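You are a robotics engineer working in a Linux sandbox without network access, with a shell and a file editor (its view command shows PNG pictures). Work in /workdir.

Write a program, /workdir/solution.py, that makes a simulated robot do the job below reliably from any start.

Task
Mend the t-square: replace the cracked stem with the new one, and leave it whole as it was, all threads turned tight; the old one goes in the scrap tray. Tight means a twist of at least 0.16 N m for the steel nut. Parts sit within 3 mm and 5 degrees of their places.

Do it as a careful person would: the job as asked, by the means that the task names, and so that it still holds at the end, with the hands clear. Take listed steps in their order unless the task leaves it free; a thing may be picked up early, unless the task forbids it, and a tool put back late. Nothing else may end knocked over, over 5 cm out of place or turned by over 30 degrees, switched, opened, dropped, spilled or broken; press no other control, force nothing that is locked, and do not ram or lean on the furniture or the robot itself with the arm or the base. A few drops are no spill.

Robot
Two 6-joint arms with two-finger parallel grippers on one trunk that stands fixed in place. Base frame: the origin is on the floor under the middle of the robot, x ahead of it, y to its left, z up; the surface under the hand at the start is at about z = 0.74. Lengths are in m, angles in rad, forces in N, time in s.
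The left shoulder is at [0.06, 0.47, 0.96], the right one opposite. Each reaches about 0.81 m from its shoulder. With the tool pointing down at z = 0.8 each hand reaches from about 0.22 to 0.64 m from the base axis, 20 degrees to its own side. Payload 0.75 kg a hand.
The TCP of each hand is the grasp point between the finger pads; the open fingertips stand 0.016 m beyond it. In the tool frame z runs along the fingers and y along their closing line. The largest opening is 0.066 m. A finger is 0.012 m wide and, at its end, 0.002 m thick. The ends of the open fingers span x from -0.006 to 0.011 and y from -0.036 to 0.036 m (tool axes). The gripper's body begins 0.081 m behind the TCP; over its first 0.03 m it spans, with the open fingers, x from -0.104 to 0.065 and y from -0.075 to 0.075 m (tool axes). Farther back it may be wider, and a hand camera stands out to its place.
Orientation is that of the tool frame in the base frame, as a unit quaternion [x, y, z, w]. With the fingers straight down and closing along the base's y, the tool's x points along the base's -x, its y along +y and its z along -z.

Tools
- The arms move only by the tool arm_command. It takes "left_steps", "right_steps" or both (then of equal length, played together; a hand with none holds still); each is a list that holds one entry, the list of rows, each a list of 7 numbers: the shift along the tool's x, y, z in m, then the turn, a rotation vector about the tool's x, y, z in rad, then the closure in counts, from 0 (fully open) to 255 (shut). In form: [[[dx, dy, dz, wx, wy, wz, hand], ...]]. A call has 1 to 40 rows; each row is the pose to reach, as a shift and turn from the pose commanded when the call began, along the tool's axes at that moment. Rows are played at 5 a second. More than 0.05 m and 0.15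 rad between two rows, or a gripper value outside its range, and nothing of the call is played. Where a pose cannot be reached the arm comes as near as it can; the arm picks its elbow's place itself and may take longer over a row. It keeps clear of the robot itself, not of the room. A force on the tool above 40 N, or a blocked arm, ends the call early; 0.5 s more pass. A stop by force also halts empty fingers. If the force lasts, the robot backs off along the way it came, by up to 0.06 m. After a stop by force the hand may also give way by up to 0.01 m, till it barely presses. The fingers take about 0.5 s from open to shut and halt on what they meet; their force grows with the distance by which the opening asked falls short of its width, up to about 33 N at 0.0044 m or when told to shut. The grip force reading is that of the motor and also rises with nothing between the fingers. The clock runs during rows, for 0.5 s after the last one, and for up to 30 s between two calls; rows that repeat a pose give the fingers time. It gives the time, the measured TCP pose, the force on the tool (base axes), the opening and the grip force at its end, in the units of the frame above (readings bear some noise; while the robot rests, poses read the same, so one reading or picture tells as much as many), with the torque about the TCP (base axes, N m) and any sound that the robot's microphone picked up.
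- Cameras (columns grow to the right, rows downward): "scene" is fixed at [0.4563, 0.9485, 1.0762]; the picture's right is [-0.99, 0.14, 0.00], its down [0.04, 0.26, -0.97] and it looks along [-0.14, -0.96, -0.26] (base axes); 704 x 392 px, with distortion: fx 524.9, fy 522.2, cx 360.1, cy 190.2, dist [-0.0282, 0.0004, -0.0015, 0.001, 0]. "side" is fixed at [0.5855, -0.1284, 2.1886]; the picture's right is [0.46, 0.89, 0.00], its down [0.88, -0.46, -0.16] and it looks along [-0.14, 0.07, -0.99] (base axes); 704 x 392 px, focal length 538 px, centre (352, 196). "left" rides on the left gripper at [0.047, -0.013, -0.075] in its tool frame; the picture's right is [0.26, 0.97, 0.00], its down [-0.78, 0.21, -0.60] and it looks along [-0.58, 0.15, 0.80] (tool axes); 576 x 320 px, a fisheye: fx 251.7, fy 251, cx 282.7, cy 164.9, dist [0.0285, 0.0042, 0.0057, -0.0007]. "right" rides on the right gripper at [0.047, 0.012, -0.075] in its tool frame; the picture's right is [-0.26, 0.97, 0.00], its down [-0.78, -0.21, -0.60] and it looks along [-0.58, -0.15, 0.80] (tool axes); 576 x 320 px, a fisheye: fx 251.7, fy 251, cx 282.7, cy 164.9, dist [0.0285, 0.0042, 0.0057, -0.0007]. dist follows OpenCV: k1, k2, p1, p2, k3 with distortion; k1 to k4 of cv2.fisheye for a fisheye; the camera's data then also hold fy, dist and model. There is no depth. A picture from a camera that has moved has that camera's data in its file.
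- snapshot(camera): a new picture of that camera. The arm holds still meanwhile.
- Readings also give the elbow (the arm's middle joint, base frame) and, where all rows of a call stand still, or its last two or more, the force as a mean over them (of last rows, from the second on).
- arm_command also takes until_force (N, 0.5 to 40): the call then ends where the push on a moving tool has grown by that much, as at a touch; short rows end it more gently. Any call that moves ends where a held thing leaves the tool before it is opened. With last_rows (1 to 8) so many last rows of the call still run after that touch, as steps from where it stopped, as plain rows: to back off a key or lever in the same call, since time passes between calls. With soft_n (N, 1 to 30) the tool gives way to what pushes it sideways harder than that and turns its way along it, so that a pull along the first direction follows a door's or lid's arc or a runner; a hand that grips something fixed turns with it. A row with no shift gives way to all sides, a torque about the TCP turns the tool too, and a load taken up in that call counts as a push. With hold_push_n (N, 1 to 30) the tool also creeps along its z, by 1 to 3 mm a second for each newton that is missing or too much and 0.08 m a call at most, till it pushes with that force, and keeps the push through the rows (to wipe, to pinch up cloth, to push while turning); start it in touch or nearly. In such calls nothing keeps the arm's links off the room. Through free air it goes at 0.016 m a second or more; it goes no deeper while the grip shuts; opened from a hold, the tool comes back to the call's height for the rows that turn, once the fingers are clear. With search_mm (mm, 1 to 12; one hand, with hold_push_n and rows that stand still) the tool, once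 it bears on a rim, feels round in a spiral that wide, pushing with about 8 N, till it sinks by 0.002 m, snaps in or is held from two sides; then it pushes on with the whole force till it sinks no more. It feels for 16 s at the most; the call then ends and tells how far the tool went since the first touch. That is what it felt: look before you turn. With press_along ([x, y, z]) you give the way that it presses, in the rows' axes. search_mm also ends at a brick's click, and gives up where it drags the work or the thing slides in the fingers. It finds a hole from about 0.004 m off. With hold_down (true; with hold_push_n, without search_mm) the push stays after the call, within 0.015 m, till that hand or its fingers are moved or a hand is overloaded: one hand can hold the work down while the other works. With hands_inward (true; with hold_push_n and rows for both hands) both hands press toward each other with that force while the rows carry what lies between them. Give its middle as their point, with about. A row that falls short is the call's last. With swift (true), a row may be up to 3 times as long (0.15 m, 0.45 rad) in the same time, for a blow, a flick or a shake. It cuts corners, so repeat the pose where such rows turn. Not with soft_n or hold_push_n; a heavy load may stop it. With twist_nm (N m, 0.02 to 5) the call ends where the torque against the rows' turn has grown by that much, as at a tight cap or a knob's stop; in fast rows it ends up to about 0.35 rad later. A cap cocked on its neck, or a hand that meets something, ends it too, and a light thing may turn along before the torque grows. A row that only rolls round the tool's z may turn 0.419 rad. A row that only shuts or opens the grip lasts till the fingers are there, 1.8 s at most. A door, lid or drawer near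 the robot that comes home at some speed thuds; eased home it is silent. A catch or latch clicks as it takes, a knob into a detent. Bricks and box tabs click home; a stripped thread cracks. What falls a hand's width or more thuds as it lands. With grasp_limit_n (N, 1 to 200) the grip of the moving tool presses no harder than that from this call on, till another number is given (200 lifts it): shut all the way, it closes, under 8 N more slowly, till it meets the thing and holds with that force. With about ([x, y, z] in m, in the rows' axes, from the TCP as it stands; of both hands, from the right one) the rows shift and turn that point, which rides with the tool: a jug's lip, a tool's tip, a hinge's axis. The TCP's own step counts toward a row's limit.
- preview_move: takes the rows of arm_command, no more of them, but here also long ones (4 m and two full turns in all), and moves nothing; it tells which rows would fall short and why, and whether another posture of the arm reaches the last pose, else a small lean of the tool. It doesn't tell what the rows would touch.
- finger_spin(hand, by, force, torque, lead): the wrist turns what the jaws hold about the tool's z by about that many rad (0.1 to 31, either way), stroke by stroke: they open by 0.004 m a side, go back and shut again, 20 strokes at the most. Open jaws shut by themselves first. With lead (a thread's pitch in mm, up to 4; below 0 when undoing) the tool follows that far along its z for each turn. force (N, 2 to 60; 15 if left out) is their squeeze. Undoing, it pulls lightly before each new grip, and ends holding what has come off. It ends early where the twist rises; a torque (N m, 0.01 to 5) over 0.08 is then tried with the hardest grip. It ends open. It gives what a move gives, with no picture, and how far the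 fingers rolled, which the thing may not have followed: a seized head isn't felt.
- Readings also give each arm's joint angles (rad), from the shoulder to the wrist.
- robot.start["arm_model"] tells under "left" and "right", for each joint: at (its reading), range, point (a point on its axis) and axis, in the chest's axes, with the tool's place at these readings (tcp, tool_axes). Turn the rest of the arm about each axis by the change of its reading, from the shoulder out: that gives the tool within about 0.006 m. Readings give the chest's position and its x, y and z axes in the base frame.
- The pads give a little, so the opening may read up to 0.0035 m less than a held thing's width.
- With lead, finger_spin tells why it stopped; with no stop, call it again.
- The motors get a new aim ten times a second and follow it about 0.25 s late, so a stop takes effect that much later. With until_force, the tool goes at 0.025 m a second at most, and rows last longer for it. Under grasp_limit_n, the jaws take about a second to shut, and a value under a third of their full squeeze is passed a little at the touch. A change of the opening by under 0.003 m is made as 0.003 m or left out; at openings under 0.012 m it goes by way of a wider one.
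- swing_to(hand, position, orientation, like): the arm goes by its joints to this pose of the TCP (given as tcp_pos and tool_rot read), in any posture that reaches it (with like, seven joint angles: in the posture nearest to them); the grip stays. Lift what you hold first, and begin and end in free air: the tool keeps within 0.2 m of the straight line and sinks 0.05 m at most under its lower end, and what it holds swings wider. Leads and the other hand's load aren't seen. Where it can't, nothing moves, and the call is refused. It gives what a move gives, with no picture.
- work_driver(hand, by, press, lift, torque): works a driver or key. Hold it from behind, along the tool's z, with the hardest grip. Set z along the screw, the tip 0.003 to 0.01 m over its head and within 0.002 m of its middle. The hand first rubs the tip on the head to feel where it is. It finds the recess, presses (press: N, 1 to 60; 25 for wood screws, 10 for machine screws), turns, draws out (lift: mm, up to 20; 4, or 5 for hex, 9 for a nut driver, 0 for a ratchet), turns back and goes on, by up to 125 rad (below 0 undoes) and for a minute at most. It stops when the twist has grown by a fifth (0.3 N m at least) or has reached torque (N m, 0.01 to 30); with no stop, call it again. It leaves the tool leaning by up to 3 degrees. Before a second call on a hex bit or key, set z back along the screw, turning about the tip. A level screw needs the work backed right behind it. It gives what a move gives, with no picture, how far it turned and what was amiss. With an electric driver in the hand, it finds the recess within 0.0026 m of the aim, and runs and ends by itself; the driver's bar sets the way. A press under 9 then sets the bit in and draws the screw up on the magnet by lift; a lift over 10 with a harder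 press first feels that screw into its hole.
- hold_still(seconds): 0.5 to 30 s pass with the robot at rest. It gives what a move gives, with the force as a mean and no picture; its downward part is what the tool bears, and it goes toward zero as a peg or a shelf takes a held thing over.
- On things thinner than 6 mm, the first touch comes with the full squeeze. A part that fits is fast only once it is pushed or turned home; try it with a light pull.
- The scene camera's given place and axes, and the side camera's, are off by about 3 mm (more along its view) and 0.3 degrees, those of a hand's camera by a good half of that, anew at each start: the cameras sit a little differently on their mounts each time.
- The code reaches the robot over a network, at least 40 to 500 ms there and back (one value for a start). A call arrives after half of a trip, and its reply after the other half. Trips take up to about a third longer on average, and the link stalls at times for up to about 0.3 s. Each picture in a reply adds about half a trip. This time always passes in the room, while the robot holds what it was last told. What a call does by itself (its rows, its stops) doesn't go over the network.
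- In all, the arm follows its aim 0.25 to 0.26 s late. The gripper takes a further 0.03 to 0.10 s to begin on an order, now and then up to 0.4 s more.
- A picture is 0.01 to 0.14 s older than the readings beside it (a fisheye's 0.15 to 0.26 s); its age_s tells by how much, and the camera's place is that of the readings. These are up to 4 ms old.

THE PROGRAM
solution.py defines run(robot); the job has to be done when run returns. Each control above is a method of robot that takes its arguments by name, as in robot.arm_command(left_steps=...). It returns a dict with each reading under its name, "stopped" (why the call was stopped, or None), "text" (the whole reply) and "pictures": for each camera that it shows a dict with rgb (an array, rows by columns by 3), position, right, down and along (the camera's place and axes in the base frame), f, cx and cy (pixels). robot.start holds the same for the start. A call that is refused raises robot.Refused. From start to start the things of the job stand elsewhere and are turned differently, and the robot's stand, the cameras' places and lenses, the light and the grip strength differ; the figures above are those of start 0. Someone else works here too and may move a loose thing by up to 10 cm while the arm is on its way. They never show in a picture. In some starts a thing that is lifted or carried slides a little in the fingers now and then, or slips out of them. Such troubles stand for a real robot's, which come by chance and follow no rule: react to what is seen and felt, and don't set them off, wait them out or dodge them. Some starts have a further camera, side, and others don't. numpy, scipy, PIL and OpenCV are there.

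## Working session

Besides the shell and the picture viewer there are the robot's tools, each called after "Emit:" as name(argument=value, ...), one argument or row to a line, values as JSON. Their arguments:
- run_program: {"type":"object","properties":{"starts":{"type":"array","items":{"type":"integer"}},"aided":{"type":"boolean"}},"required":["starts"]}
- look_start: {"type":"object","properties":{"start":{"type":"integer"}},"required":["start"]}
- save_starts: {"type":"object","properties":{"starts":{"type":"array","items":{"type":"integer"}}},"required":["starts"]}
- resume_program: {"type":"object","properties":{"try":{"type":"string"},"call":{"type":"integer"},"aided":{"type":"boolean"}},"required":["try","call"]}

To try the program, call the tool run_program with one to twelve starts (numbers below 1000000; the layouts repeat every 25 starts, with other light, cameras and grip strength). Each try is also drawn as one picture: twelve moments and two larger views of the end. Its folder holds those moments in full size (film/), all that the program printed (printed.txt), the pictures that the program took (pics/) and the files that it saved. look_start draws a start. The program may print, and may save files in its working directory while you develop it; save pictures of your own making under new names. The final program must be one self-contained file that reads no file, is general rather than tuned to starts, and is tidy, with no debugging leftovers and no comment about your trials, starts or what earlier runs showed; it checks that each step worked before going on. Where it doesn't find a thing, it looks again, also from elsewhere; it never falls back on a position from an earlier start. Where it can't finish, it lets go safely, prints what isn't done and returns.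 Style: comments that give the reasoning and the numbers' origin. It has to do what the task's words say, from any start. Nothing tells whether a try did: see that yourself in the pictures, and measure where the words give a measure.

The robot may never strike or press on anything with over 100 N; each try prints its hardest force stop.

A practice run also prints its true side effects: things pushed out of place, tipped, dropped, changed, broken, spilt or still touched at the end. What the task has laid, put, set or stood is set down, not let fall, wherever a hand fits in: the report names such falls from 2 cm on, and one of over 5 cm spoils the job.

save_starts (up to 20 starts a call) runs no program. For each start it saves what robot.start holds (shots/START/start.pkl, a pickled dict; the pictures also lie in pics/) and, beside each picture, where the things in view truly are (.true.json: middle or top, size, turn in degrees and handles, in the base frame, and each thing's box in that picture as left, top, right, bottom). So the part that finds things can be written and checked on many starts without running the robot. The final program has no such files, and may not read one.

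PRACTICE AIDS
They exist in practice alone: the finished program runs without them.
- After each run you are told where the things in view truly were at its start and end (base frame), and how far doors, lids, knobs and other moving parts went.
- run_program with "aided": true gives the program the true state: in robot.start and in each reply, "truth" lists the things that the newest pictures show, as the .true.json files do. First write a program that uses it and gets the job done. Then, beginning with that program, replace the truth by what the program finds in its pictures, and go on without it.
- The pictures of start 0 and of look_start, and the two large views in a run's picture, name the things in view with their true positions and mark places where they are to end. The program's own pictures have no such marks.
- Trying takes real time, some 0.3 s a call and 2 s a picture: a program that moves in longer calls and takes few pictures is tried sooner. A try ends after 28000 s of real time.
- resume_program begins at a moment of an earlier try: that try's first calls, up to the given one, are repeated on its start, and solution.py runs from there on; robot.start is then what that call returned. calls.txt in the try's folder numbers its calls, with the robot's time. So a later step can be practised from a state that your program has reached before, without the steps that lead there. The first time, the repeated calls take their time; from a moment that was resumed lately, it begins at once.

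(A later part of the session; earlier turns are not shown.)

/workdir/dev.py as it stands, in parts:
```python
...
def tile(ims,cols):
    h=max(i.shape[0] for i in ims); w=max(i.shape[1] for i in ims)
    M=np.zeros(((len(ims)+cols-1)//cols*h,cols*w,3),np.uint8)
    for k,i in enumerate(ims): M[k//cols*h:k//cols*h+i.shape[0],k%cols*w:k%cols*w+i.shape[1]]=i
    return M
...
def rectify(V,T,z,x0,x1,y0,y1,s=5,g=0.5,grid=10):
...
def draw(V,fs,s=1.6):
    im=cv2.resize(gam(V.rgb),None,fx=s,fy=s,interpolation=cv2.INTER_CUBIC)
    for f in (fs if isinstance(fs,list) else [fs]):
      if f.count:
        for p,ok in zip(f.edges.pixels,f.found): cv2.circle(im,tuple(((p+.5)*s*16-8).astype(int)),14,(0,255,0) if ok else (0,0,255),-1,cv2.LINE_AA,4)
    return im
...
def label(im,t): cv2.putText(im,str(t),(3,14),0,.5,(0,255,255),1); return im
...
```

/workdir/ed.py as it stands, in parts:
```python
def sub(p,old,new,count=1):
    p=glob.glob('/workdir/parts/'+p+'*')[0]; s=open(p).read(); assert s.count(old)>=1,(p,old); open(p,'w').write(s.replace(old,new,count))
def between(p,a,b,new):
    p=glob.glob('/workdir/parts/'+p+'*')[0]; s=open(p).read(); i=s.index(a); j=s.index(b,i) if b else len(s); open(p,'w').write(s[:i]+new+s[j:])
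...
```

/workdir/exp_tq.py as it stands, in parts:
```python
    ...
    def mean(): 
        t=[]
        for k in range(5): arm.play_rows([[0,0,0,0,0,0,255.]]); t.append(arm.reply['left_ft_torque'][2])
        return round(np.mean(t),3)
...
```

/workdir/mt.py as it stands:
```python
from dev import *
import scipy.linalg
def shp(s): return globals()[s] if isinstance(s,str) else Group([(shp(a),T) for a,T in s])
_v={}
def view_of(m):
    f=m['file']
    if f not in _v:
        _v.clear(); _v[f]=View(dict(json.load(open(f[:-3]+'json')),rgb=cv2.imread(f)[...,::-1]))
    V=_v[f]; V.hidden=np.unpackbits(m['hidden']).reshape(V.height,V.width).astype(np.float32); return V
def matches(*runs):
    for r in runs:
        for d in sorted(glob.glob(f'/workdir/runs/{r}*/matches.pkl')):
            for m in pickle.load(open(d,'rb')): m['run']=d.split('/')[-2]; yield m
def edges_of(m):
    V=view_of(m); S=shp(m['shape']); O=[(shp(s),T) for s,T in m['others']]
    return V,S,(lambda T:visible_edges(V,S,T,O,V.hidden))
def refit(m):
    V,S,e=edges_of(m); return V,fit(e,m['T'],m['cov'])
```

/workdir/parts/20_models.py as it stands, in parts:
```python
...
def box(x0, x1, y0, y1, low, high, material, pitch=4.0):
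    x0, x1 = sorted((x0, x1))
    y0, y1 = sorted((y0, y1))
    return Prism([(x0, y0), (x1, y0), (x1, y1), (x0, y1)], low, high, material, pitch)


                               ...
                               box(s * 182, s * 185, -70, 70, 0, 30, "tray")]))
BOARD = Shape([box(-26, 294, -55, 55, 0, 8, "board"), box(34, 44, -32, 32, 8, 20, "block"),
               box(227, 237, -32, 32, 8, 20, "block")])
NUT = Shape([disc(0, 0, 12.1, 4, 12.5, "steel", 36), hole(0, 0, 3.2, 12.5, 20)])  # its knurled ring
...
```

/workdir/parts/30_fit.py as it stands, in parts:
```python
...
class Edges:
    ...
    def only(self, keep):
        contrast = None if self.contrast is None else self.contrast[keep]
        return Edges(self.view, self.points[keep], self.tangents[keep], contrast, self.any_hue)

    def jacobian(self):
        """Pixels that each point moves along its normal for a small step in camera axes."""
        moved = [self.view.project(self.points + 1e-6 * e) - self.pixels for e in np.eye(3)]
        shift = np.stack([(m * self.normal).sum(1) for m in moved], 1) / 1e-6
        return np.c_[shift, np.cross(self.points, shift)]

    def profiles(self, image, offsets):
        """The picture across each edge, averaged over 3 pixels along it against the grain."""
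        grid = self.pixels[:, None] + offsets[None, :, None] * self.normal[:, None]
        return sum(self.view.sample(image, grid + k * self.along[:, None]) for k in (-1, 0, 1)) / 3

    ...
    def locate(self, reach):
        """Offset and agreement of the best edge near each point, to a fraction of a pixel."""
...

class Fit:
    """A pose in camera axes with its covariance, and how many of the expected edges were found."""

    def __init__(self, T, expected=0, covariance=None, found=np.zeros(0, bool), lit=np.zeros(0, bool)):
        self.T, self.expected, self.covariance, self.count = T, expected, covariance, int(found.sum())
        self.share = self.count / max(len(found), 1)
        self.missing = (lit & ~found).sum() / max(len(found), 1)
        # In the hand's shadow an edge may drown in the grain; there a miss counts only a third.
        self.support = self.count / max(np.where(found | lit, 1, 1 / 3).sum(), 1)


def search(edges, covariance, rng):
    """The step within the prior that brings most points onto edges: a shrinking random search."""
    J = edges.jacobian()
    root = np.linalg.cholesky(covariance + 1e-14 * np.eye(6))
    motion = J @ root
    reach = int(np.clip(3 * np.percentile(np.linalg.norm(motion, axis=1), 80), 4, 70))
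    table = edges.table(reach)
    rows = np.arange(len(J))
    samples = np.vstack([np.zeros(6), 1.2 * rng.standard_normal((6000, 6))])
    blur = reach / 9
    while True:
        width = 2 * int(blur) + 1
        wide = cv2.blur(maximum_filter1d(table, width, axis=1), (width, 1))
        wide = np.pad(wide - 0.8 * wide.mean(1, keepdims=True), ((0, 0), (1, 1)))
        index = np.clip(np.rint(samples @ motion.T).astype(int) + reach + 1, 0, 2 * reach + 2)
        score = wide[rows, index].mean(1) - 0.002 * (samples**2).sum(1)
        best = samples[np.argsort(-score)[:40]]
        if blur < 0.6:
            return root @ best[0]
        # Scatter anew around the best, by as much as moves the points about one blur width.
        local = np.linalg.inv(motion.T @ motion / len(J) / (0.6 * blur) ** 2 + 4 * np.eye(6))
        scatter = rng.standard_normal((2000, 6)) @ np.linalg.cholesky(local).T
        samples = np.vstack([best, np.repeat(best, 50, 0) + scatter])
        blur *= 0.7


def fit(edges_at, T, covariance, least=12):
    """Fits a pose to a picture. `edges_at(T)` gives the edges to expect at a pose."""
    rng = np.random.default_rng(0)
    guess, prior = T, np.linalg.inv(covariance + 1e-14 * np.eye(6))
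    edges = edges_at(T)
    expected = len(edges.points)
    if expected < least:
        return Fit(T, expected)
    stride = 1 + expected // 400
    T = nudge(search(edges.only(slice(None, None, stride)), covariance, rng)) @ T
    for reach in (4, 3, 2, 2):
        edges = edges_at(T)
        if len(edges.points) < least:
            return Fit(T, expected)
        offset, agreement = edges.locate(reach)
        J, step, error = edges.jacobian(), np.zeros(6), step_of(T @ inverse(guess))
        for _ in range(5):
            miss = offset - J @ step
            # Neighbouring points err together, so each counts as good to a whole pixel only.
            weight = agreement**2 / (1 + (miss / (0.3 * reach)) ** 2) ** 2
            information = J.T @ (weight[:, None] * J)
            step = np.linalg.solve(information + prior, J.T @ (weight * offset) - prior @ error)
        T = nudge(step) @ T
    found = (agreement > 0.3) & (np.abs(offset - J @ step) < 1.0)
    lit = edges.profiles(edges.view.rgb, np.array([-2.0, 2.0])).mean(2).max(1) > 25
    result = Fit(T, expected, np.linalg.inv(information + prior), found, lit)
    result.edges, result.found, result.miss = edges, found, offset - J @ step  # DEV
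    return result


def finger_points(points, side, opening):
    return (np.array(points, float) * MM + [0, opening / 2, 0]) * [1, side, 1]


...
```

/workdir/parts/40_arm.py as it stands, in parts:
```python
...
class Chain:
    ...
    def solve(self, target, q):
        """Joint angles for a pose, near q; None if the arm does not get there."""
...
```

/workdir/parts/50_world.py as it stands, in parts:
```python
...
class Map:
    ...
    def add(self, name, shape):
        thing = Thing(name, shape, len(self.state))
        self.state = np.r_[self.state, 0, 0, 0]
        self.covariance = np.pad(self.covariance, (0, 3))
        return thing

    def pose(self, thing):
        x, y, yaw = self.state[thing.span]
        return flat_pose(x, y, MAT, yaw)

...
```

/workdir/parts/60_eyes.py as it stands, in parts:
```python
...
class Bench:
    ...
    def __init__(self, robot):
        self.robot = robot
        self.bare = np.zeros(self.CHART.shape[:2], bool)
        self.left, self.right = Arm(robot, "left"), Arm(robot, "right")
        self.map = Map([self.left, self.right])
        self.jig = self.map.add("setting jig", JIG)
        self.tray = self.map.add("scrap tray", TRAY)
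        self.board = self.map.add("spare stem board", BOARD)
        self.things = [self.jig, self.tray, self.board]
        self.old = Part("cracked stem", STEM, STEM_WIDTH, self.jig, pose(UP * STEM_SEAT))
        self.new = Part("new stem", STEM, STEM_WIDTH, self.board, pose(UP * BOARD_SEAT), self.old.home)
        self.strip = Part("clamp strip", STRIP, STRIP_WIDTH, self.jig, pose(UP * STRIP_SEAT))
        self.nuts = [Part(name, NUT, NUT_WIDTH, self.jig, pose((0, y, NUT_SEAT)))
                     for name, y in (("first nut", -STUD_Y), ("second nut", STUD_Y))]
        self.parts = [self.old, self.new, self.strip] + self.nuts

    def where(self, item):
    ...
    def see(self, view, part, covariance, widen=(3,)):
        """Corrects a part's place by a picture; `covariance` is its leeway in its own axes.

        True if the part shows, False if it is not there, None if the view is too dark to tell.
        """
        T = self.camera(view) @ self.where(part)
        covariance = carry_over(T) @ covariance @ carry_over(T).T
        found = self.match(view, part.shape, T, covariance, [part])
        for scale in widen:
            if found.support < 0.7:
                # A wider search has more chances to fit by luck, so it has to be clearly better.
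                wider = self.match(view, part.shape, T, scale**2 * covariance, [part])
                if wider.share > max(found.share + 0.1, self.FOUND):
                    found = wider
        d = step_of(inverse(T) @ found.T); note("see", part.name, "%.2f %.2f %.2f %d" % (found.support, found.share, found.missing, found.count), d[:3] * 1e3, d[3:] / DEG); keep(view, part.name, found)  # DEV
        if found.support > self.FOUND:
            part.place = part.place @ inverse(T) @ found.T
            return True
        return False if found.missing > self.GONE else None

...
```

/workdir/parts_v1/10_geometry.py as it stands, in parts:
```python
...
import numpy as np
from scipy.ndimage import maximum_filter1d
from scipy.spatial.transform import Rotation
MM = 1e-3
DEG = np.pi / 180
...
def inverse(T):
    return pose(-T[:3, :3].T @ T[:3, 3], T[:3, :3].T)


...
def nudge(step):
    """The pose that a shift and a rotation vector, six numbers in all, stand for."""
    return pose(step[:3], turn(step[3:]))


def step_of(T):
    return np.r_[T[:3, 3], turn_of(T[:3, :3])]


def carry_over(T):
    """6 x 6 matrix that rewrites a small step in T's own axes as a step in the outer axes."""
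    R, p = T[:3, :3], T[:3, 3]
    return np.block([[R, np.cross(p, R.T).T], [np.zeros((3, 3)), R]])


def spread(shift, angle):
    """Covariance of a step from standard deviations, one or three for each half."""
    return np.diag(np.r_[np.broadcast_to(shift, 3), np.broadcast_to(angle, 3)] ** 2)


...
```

View /workdir/v/a.png

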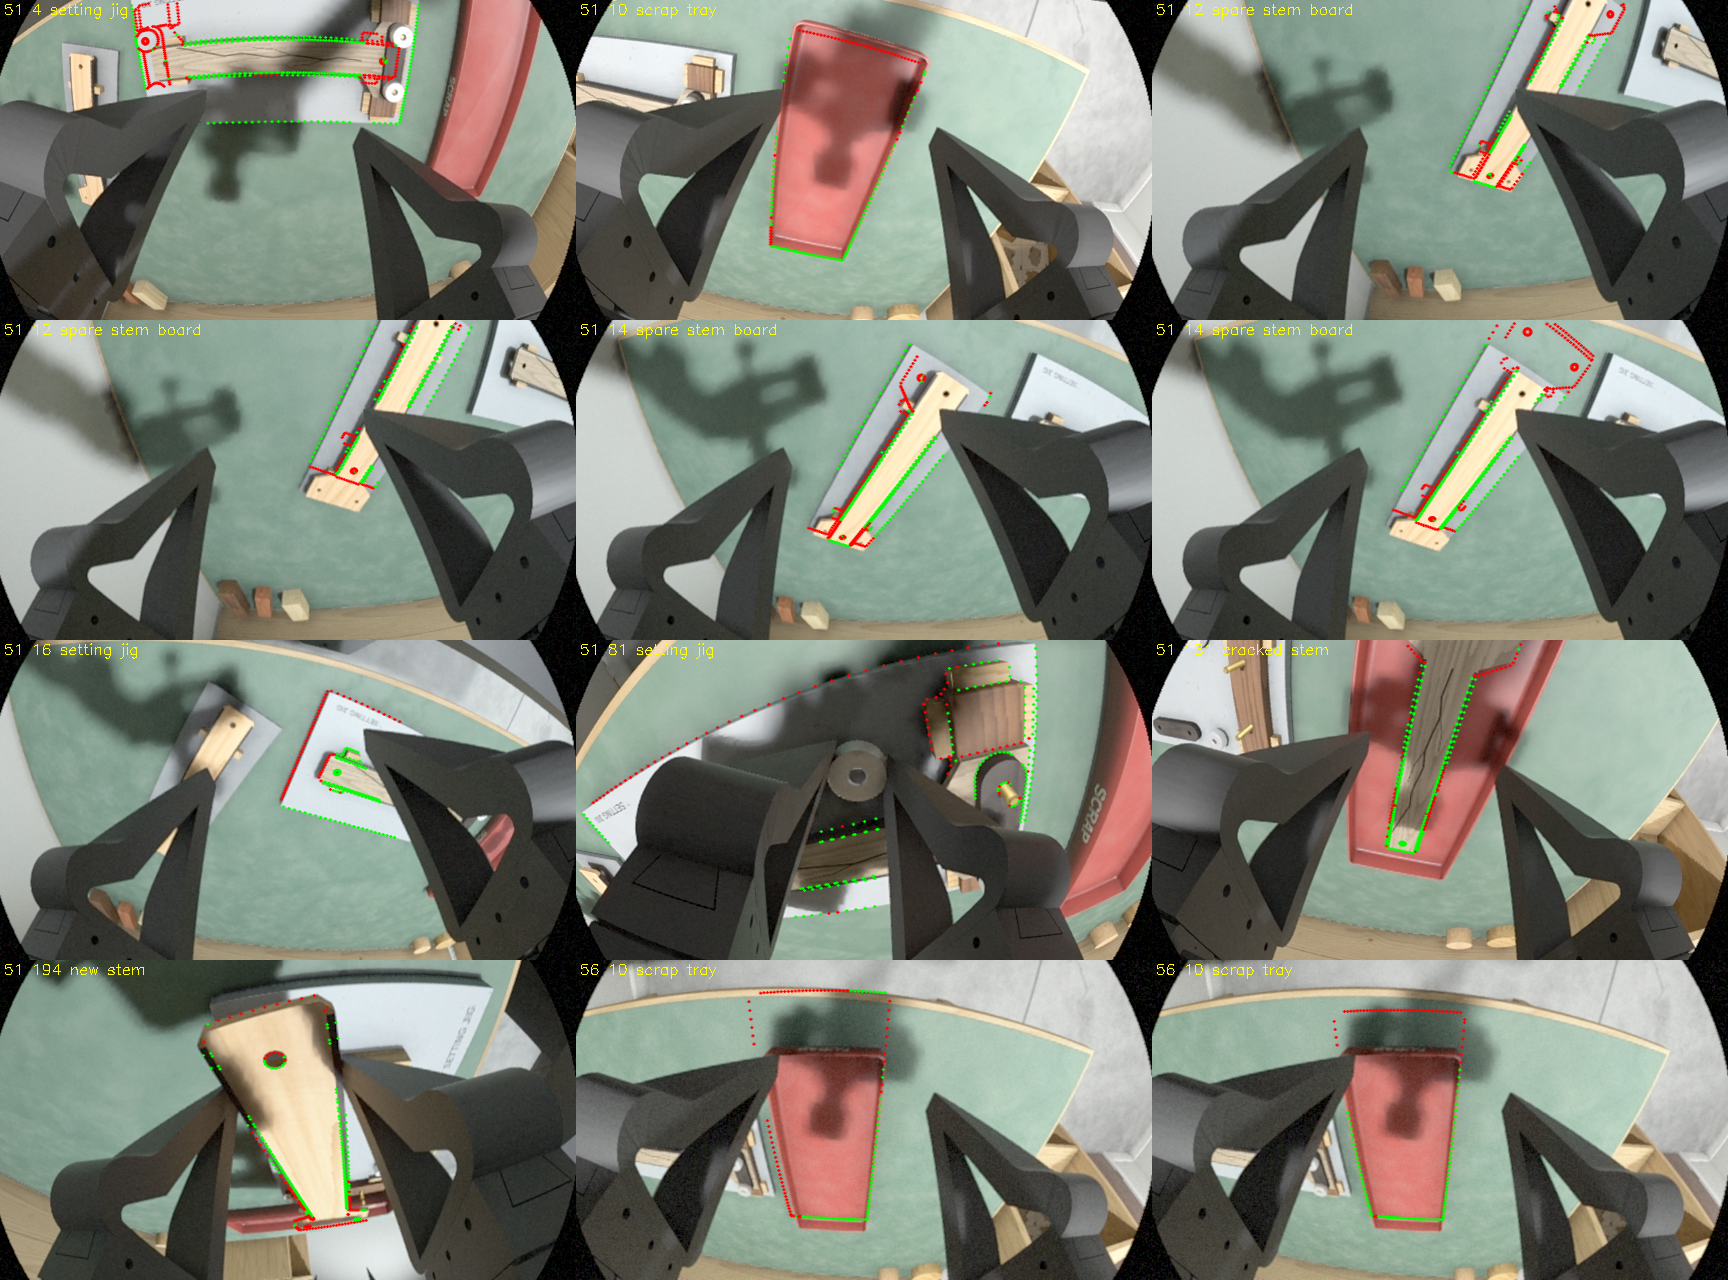

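```bash
cd /workdir && cat > t_b.py <<'EOF'
from mt import *
ims=[]
for m in matches('022'):
    if m['name']=='spare stem board' and m['support']>0.72 and m['count']>250:
        V=view_of(m); print(m['run'],m['n'],m['support'],m['count']); ims.append(label(rectify(V,m['out'],20,-40,310,-65,65,s=2.6,g=0.8),m['n']))
cv2.imwrite('v/a.png',tile(ims[:8],2))
EOF
python3 t_b.py
```

```text
022_start51 12 0.8301886792452831 264
022_start51 14 0.7922077922077922 305
022_start51 186 0.86953125 371
022_start56 210 0.865648854961832 378
022_start66 12 0.766798418972332 388
```

View /workdir/v/a.png

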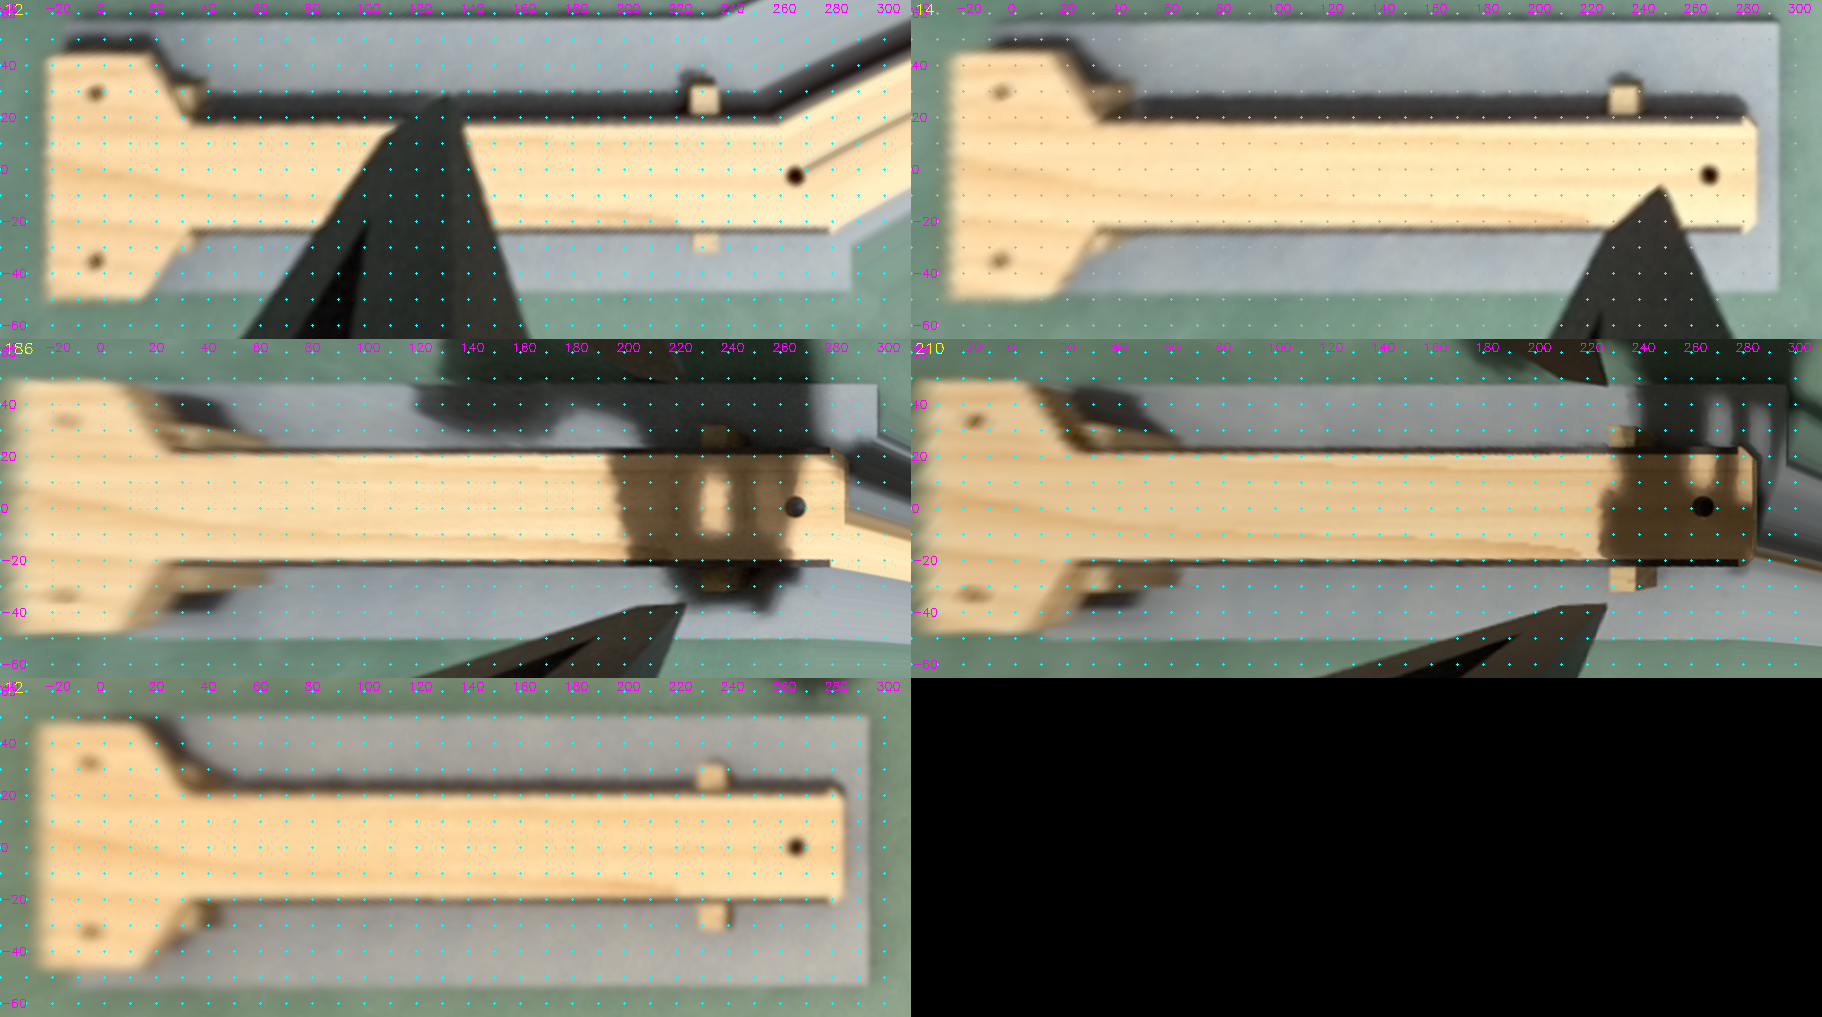

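```bash
cd /workdir && cp -r parts parts_v2 && cat ed.py && python3 - <<'EOF'
from ed import *
sub('20','''box(34, 44, -32, 32, 8, 20, "block"),
               box(227, 237, -32, 32, 8, 20, "block")])''','''box(29, 39, -32, 32, 8, 20, "block"),
               box(229, 239, -32, 32, 8, 20, "block")])''')
between('30','class Fit:','def search(','''class Fit:
    """A pose in camera axes with its covariance, and how well the picture bears it out."""

    def __init__(self, T, expected):
        self.T, self.expected = T, expected
        self.covariance = None
        self.count = self.share = self.missing = self.support = self.weakest = 0

    def judge(self, edges, found):
        lit = edges.profiles(edges.view.rgb, np.array([-2.0, 2.0])).mean(2).max(1) > 25
        # In the hand's shadow an edge may drown in the grain; there a miss counts only a third.
        weight = np.where(found | lit, 1, 1 / 3)
        self.count, self.share, self.missing = int(found.sum()), found.mean(), (lit & ~found).mean()
        self.support = self.count / weight.sum()
        # The same share, but of the edges that tell of the least supported way to move the thing.
        # A way in which 1 mm or 1 degree hardly shows is taken to be fairly supported.
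        J = edges.jacobian() @ carry_over(pose(edges.points.mean(0))) @ np.sqrt(spread(MM, DEG))
        self.weakest = eigvalsh(J[found].T @ J[found] + 0.7 * np.eye(6), J.T @ (weight[:, None] * J) + np.eye(6))[0]
        self.edges, self.found = edges, found  # DEV
        return self

    @property
    def merit(self):
        return self.support + 0.5 * min(self.weakest, 0.4)


''')
between('30','def fit(edges_at','def finger_points','''def fit(edges_at, guess, covariance, least=12):
    """Fits a pose to a picture. `edges_at(T)` gives the edges to expect at a pose."""
    edges, prior = edges_at(guess), np.linalg.inv(covariance + 1e-14 * np.eye(6))
    expected = len(edges.points)
    if expected < least:
        return Fit(guess, expected)
    T = nudge(search(edges.only(slice(None, None, 1 + expected // 400)), covariance)) @ guess
    for reach in (4, 3, 2, 2):
        edges = edges_at(T)
        if len(edges.points) < least:
            return Fit(T, expected)
        offset, agreement = edges.locate(reach)
        J, step, error = edges.jacobian(), np.zeros(6), step_of(T @ inverse(guess))
        for _ in range(5):
            miss = offset - J @ step
            # Neighbouring points err together, so each counts as good to a whole pixel only.
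            weight = agreement**2 / (1 + (miss / (0.3 * reach)) ** 2) ** 2
            information = J.T @ (weight[:, None] * J)
            step = np.linalg.solve(information + prior, J.T @ (weight * offset) - prior @ error)
        T = nudge(step) @ T
    result = Fit(T, expected)
    result.covariance = np.linalg.inv(information + prior)
    return result.judge(edges, (agreement > 0.3) & (np.abs(offset - J @ step) < 1.0))


def fit_long(edges_at, guess, covariance):
    """Long edges fit however far a thing is slid along its x. If its ends do not, it is slid."""
    first = fit(edges_at, guess, covariance)
    if first.support < 0.4 or first.weakest > 0.25:
        return first
    along = carry_over(first.T)[:, 0] * 4 * MM
    fits = [fit(edges_at, T @ pose((way * MM, 0, 0)), covariance + np.outer(along, along))
            for T, way in zip([guess, first.T] * 4, (-30, -20, -10, 0, 0, 10, 20, 30))]
    best = max(fits, key=lambda found: found.merit)
    return best if best.merit > first.merit + 0.1 else first


''')
sub('30','def search(edges, covariance, rng):','def search(edges, covariance):')
sub('30','''    J = edges.jacobian()
    root =''','''    J, rng = edges.jacobian(), np.random.default_rng(0)
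    root =''')
sub('10','from scipy.ndimage','from scipy.linalg import eigvalsh\nfrom scipy.ndimage')
EOF
cat > t_long.py <<'EOF'
from mt import *
ims=[]; t=time.time(); n=0; tried=0
for m in matches(*sys.argv[1:]):
    if m['name'] not in('setting jig','scrap tray','spare stem board','new stem','cracked stem'): continue
    if m['run'].endswith('66') and m['n']>320 : continue
    V,S,e=edges_of(m); a=fit(e,m['T'],m['cov']); n+=1
    if a.support<0.4 or a.weakest>0.25: continue
    tried+=1
    b=fit_long(e,m['T'],m['cov'])
    d=step_of(inverse(a.T)@b.T)
    print(m['run'],m['n'],m['name'][:9],m['by'][:16],'%.2f %.2f %d'%(a.support,a.weakest,a.count),*(['-> %.2f %.2f %d'%(b.support,b.weakest,b.count),d[:3]*1e3,d[3:]/DEG] if np.abs(d).max()>1e-9 else []))
print(n,tried,time.time()-t)
EOF
python3 t_long.py 022 > o1.txt; grep -c . o1.txt; grep -v "start66 [23]" o1.txt | grep -e "->" ; grep "start66 [23]" o1.txt | head -14; tail -1 o1.txt
```

```text
def sub(p,old,new,count=1):
    p=glob.glob('/workdir/parts/'+p+'*')[0]; s=open(p).read(); assert s.count(old)>=1,(p,old); open(p,'w').write(s.replace(old,new,count))
def between(p,a,b,new):
    p=glob.glob('/workdir/parts/'+p+'*')[0]; s=open(p).read(); i=s.index(a); j=s.index(b,i) if b else len(s); open(p,'w').write(s[:i]+new+s[j:])
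import glob
143
022_start51 4 setting j measure<spot_thi 0.44 0.11 299 -> 0.91 0.84 613 [-38.37  -0.35   1.87] [-0.32  0.4   0.03]
022_start51 10 scrap tra measure<spot_thi 0.67 0.03 96 -> 0.94 0.84 136 [8.43 0.62 2.58] [ 0.04  0.77 -0.26]
022_start51 12 spare ste measure<spot_thi 0.63 0.16 168 -> 0.83 0.25 256 [-30.74  -0.52  -1.24] [-0.01 -0.38  0.17]
022_start51 14 spare ste measure<spot_thi 0.53 0.02 230 -> 0.57 0.15 228 [53.44 -0.52  1.7 ] [0.46 1.36 0.58]
022_start51 14 spare ste measure<spot_thi 0.47 0.03 203 -> 0.81 0.67 314 [46.43 -4.14 -7.96] [-1.19 -2.    0.88]
022_start51 194 new stem see<see_held 0.64 0.17 196 -> 0.68 0.34 198 [30.81 -0.07  0.22] [-0.18  0.06  0.02]
022_start51 194 new stem see<see_held 0.63 0.13 192 -> 0.68 0.45 209 [21.63  0.38 -2.26] [ 4.43 -0.41 -0.06]
022_start56 4 setting j measure<spot_thi 0.49 0.08 210 -> 0.79 0.62 371 [-33.1    0.67   0.15] [-0.32 -0.52 -0.63]
022_start56 6 setting j measure<spot_thi 0.48 0.10 146 -> 0.58 0.21 176 [-26.68   0.72   1.12] [ 0.27 -0.13  0.15]
022_start56 8 scrap tra measure<spot_thi 0.48 0.04 69 -> 0.86 0.58 129 [57.63  0.05  0.79] [-0.1   0.38 -0.09]
022_start56 10 scrap tra measure<spot_thi 0.50 0.08 71 -> 0.95 0.79 134 [ 69.48   2.06 -14.84] [ 0.15 -0.14  0.  ]
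022_start56 10 scrap tra measure<spot_thi 0.66 0.03 94 -> 0.95 0.77 134 [-44.84   0.01   0.02] [0.04 0.41 0.06]
022_start56 180 scrap tra measure<look 0.74 0.03 39 -> 0.93 0.70 48 [-0.53  5.54 -2.11] [-0.42  0.16  0.37]
022_start56 222 new stem spot_part<find 0.54 0.07 176 -> 0.65 0.26 196 [-26.09  -0.01  -0.53] [ 0.4  -0.44  0.04]
022_start56 222 new stem spot_part<find 0.61 0.03 121 -> 0.67 0.13 157 [-30.32  -0.05   0.75] [-0.31  0.28  0.01]
022_start56 222 new stem spot_part<find 0.48 0.02 163 -> 0.70 0.27 200 [37.89  0.69 -2.73] [-1.83 -1.37 -0.31]
022_start56 224 new stem spot_part<find 0.60 0.21 179 -> 0.81 0.64 227 [ 3.49  0.14 -2.92] [ 8.77 -3.19  0.77]
022_start56 229 new stem see<see_lying 0.76 0.24 266 -> 0.90 0.60 314 [ 1.3   0.19 -1.58] [ 5.39 -0.37 -0.02]
022_start56 263 setting j measure<look 0.75 0.18 105 -> 0.80 0.54 113 [-1.37  0.01 -0.04] [-0.02 -0.07 -0.02]
022_start66 4 setting j measure<spot_thi 0.44 0.11 210 -> 0.54 0.19 262 [54.04 -1.93 -8.31] [ 0.16 -2.95  0.74]
022_start66 6 setting j measure<spot_thi 0.49 0.10 150 -> 0.62 0.26 184 [-30.16  -0.82  -0.88] [ 0.03 -0.27  0.25]
022_start66 12 spare ste measure<spot_thi 0.41 0.02 206 -> 0.79 0.63 402 [-42.12   2.8  -11.84] [ 2.89 -2.77 -0.31]
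022_start66 14 spare ste measure<spot_thi 0.52 0.21 259 -> 0.81 0.66 409 [-21.29   3.69 -16.73] [ 2.21 -3.97 -0.57]
022_start66 14 spare ste measure<spot_thi 0.41 0.08 198 -> 0.55 0.24 288 [ 6.98 -0.38  2.75] [-2.87  4.   -0.91]
022_start66 14 spare ste measure<spot_thi 0.44 0.03 243 -> 0.57 0.04 284 [-0.31 -0.29  0.16] [-0.94  0.61 -0.14]
022_start66 14 spare ste measure<spot_thi 0.51 0.06 259 -> 0.81 0.66 410 [30.49 -0.25  4.12] [1.42 1.86 0.33]
022_start66 183 cracked s see<see_lying 0.77 0.05 220 -> 0.81 0.52 232 [-3.49 -0.11 -0.37] [ 0.02 -0.44  0.03]
022_start66 188 spare ste measure<look 0.72 0.20 328 -> 0.80 0.32 371 [-12.06   0.31  -2.26] [ 0.15 -0.6  -0.07]
022_start66 188 new stem see<see_lying 0.74 0.19 260 -> 0.81 0.37 291 [-16.96   0.26  -2.62] [ 0.01 -0.73 -0.08]
022_start66 190 spare ste measure<look 0.53 0.03 46 -> 0.65 0.31 55 [-21.07   0.08   0.91] [-0.07 -0.01 -0.05]
022_start66 190 new stem see<see_lying 0.65 0.22 197 -> 0.79 0.47 221 [-17.82   0.1   -0.55] [ 0.04 -0.2  -0.04]
022_start66 190 new stem see<see_lying 0.68 0.15 203 -> 0.79 0.47 223 [-15.32   0.16  -0.72] [ 0.46 -0.18 -0.05]
022_start66 198 new stem see<see_held 0.54 0.14 168 -> 0.80 0.39 218 [-24.07  -0.75  -4.66] [ 0.24 -1.21  0.2 ]
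022_start66 198 new stem see<see_held 0.71 0.11 214 -> 0.80 0.24 224 [-20.42   0.12  -0.54] [-0.6  -0.19 -0.04]
022_start66 200 new stem see<see_held 0.57 0.07 171 -> 0.68 0.40 191 [-19.37   0.15  -0.65] [ 0.89 -0.08 -0.02]
022_start66 200 new stem see<see_held 0.56 0.12 169 -> 0.70 0.39 189 [-17.97   0.29  -4.21] [ 3.04 -0.99 -0.03]
022_start66 200 new stem see<see_held 0.55 0.12 169 -> 0.71 0.40 192 [-17.95   0.3   -4.37] [ 3.53 -1.04 -0.03]
022_start66 202 new stem see<hand_over 0.76 0.12 213 -> 0.81 0.29 222 [-15.04  -0.02   0.06] [0.21 0.02 0.  ]
022_start66 204 new stem see<hand_over 0.70 0.07 210 -> 0.81 0.24 230 [-15.49  -0.04   0.16] [0.31 0.15 0.02]
022_start66 204 new stem see<hand_over 0.71 0.10 213 -> 0.83 0.32 234 [-12.91   0.07  -0.2 ] [2.65 0.14 0.01]
022_start66 206 new stem see<hand_over 0.69 0.18 210
022_start66 206 new stem see<hand_over 0.68 0.17 209 -> 0.81 0.36 234 [-16.62  -0.04  -0.01] [0.33 0.03 0.01]
022_start66 215 new stem see<see_held 0.76 0.13 213 -> 0.86 0.16 233 [-14.16  -0.04   0.21] [0.41 0.17 0.03]
022_start66 217 new stem see<see_held 0.72 0.03 208 -> 0.87 0.17 236 [-16.72  -0.04   0.14] [0.29 0.08 0.01]
022_start66 222 new stem see<see_held 0.74 0.03 212 -> 0.89 0.22 241 [-14.38   0.     0.11] [0.67 0.1  0.01]
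022_start66 224 new stem see<see_held 0.76 0.03 212 -> 0.95 0.65 253 [-14.18   0.01   0.08] [0.88 0.1  0.  ]
022_start66 226 new stem see<see_held 0.75 0.01 210 -> 0.95 0.40 253 [-14.34  -0.03   0.19] [0.64 0.11 0.01]
022_start66 228 new stem see<see_held 0.79 0.03 217 -> 0.94 0.36 252 [-14.82  -0.04   0.2 ] [0.64 0.11 0.01]
487 142 215.23318076133728
```

```bash
cd /workdir && cat > t_long2.py <<'EOF'
from mt import *
want={('51',194),('66',202),('66',215),('56',263),('66',198)}; ims=[]; seen=set()
for m in matches('022'):
    k=(m['run'][-2:],m['n'])
    if k in want and k not in seen and (m['name']=='new stem' or k[1]==263):
        seen.add(k); V,S,e=edges_of(m); a=fit(e,m['T'],m['cov']); b=fit_long(e,m['T'],m['cov'])
        ims+=[label(draw(V,a,1.4),k),draw(V,b,1.4)]
cv2.imwrite('v/a.png',tile(ims[:8],2))
EOF
python3 t_long2.py
```

```text
(no output)
```

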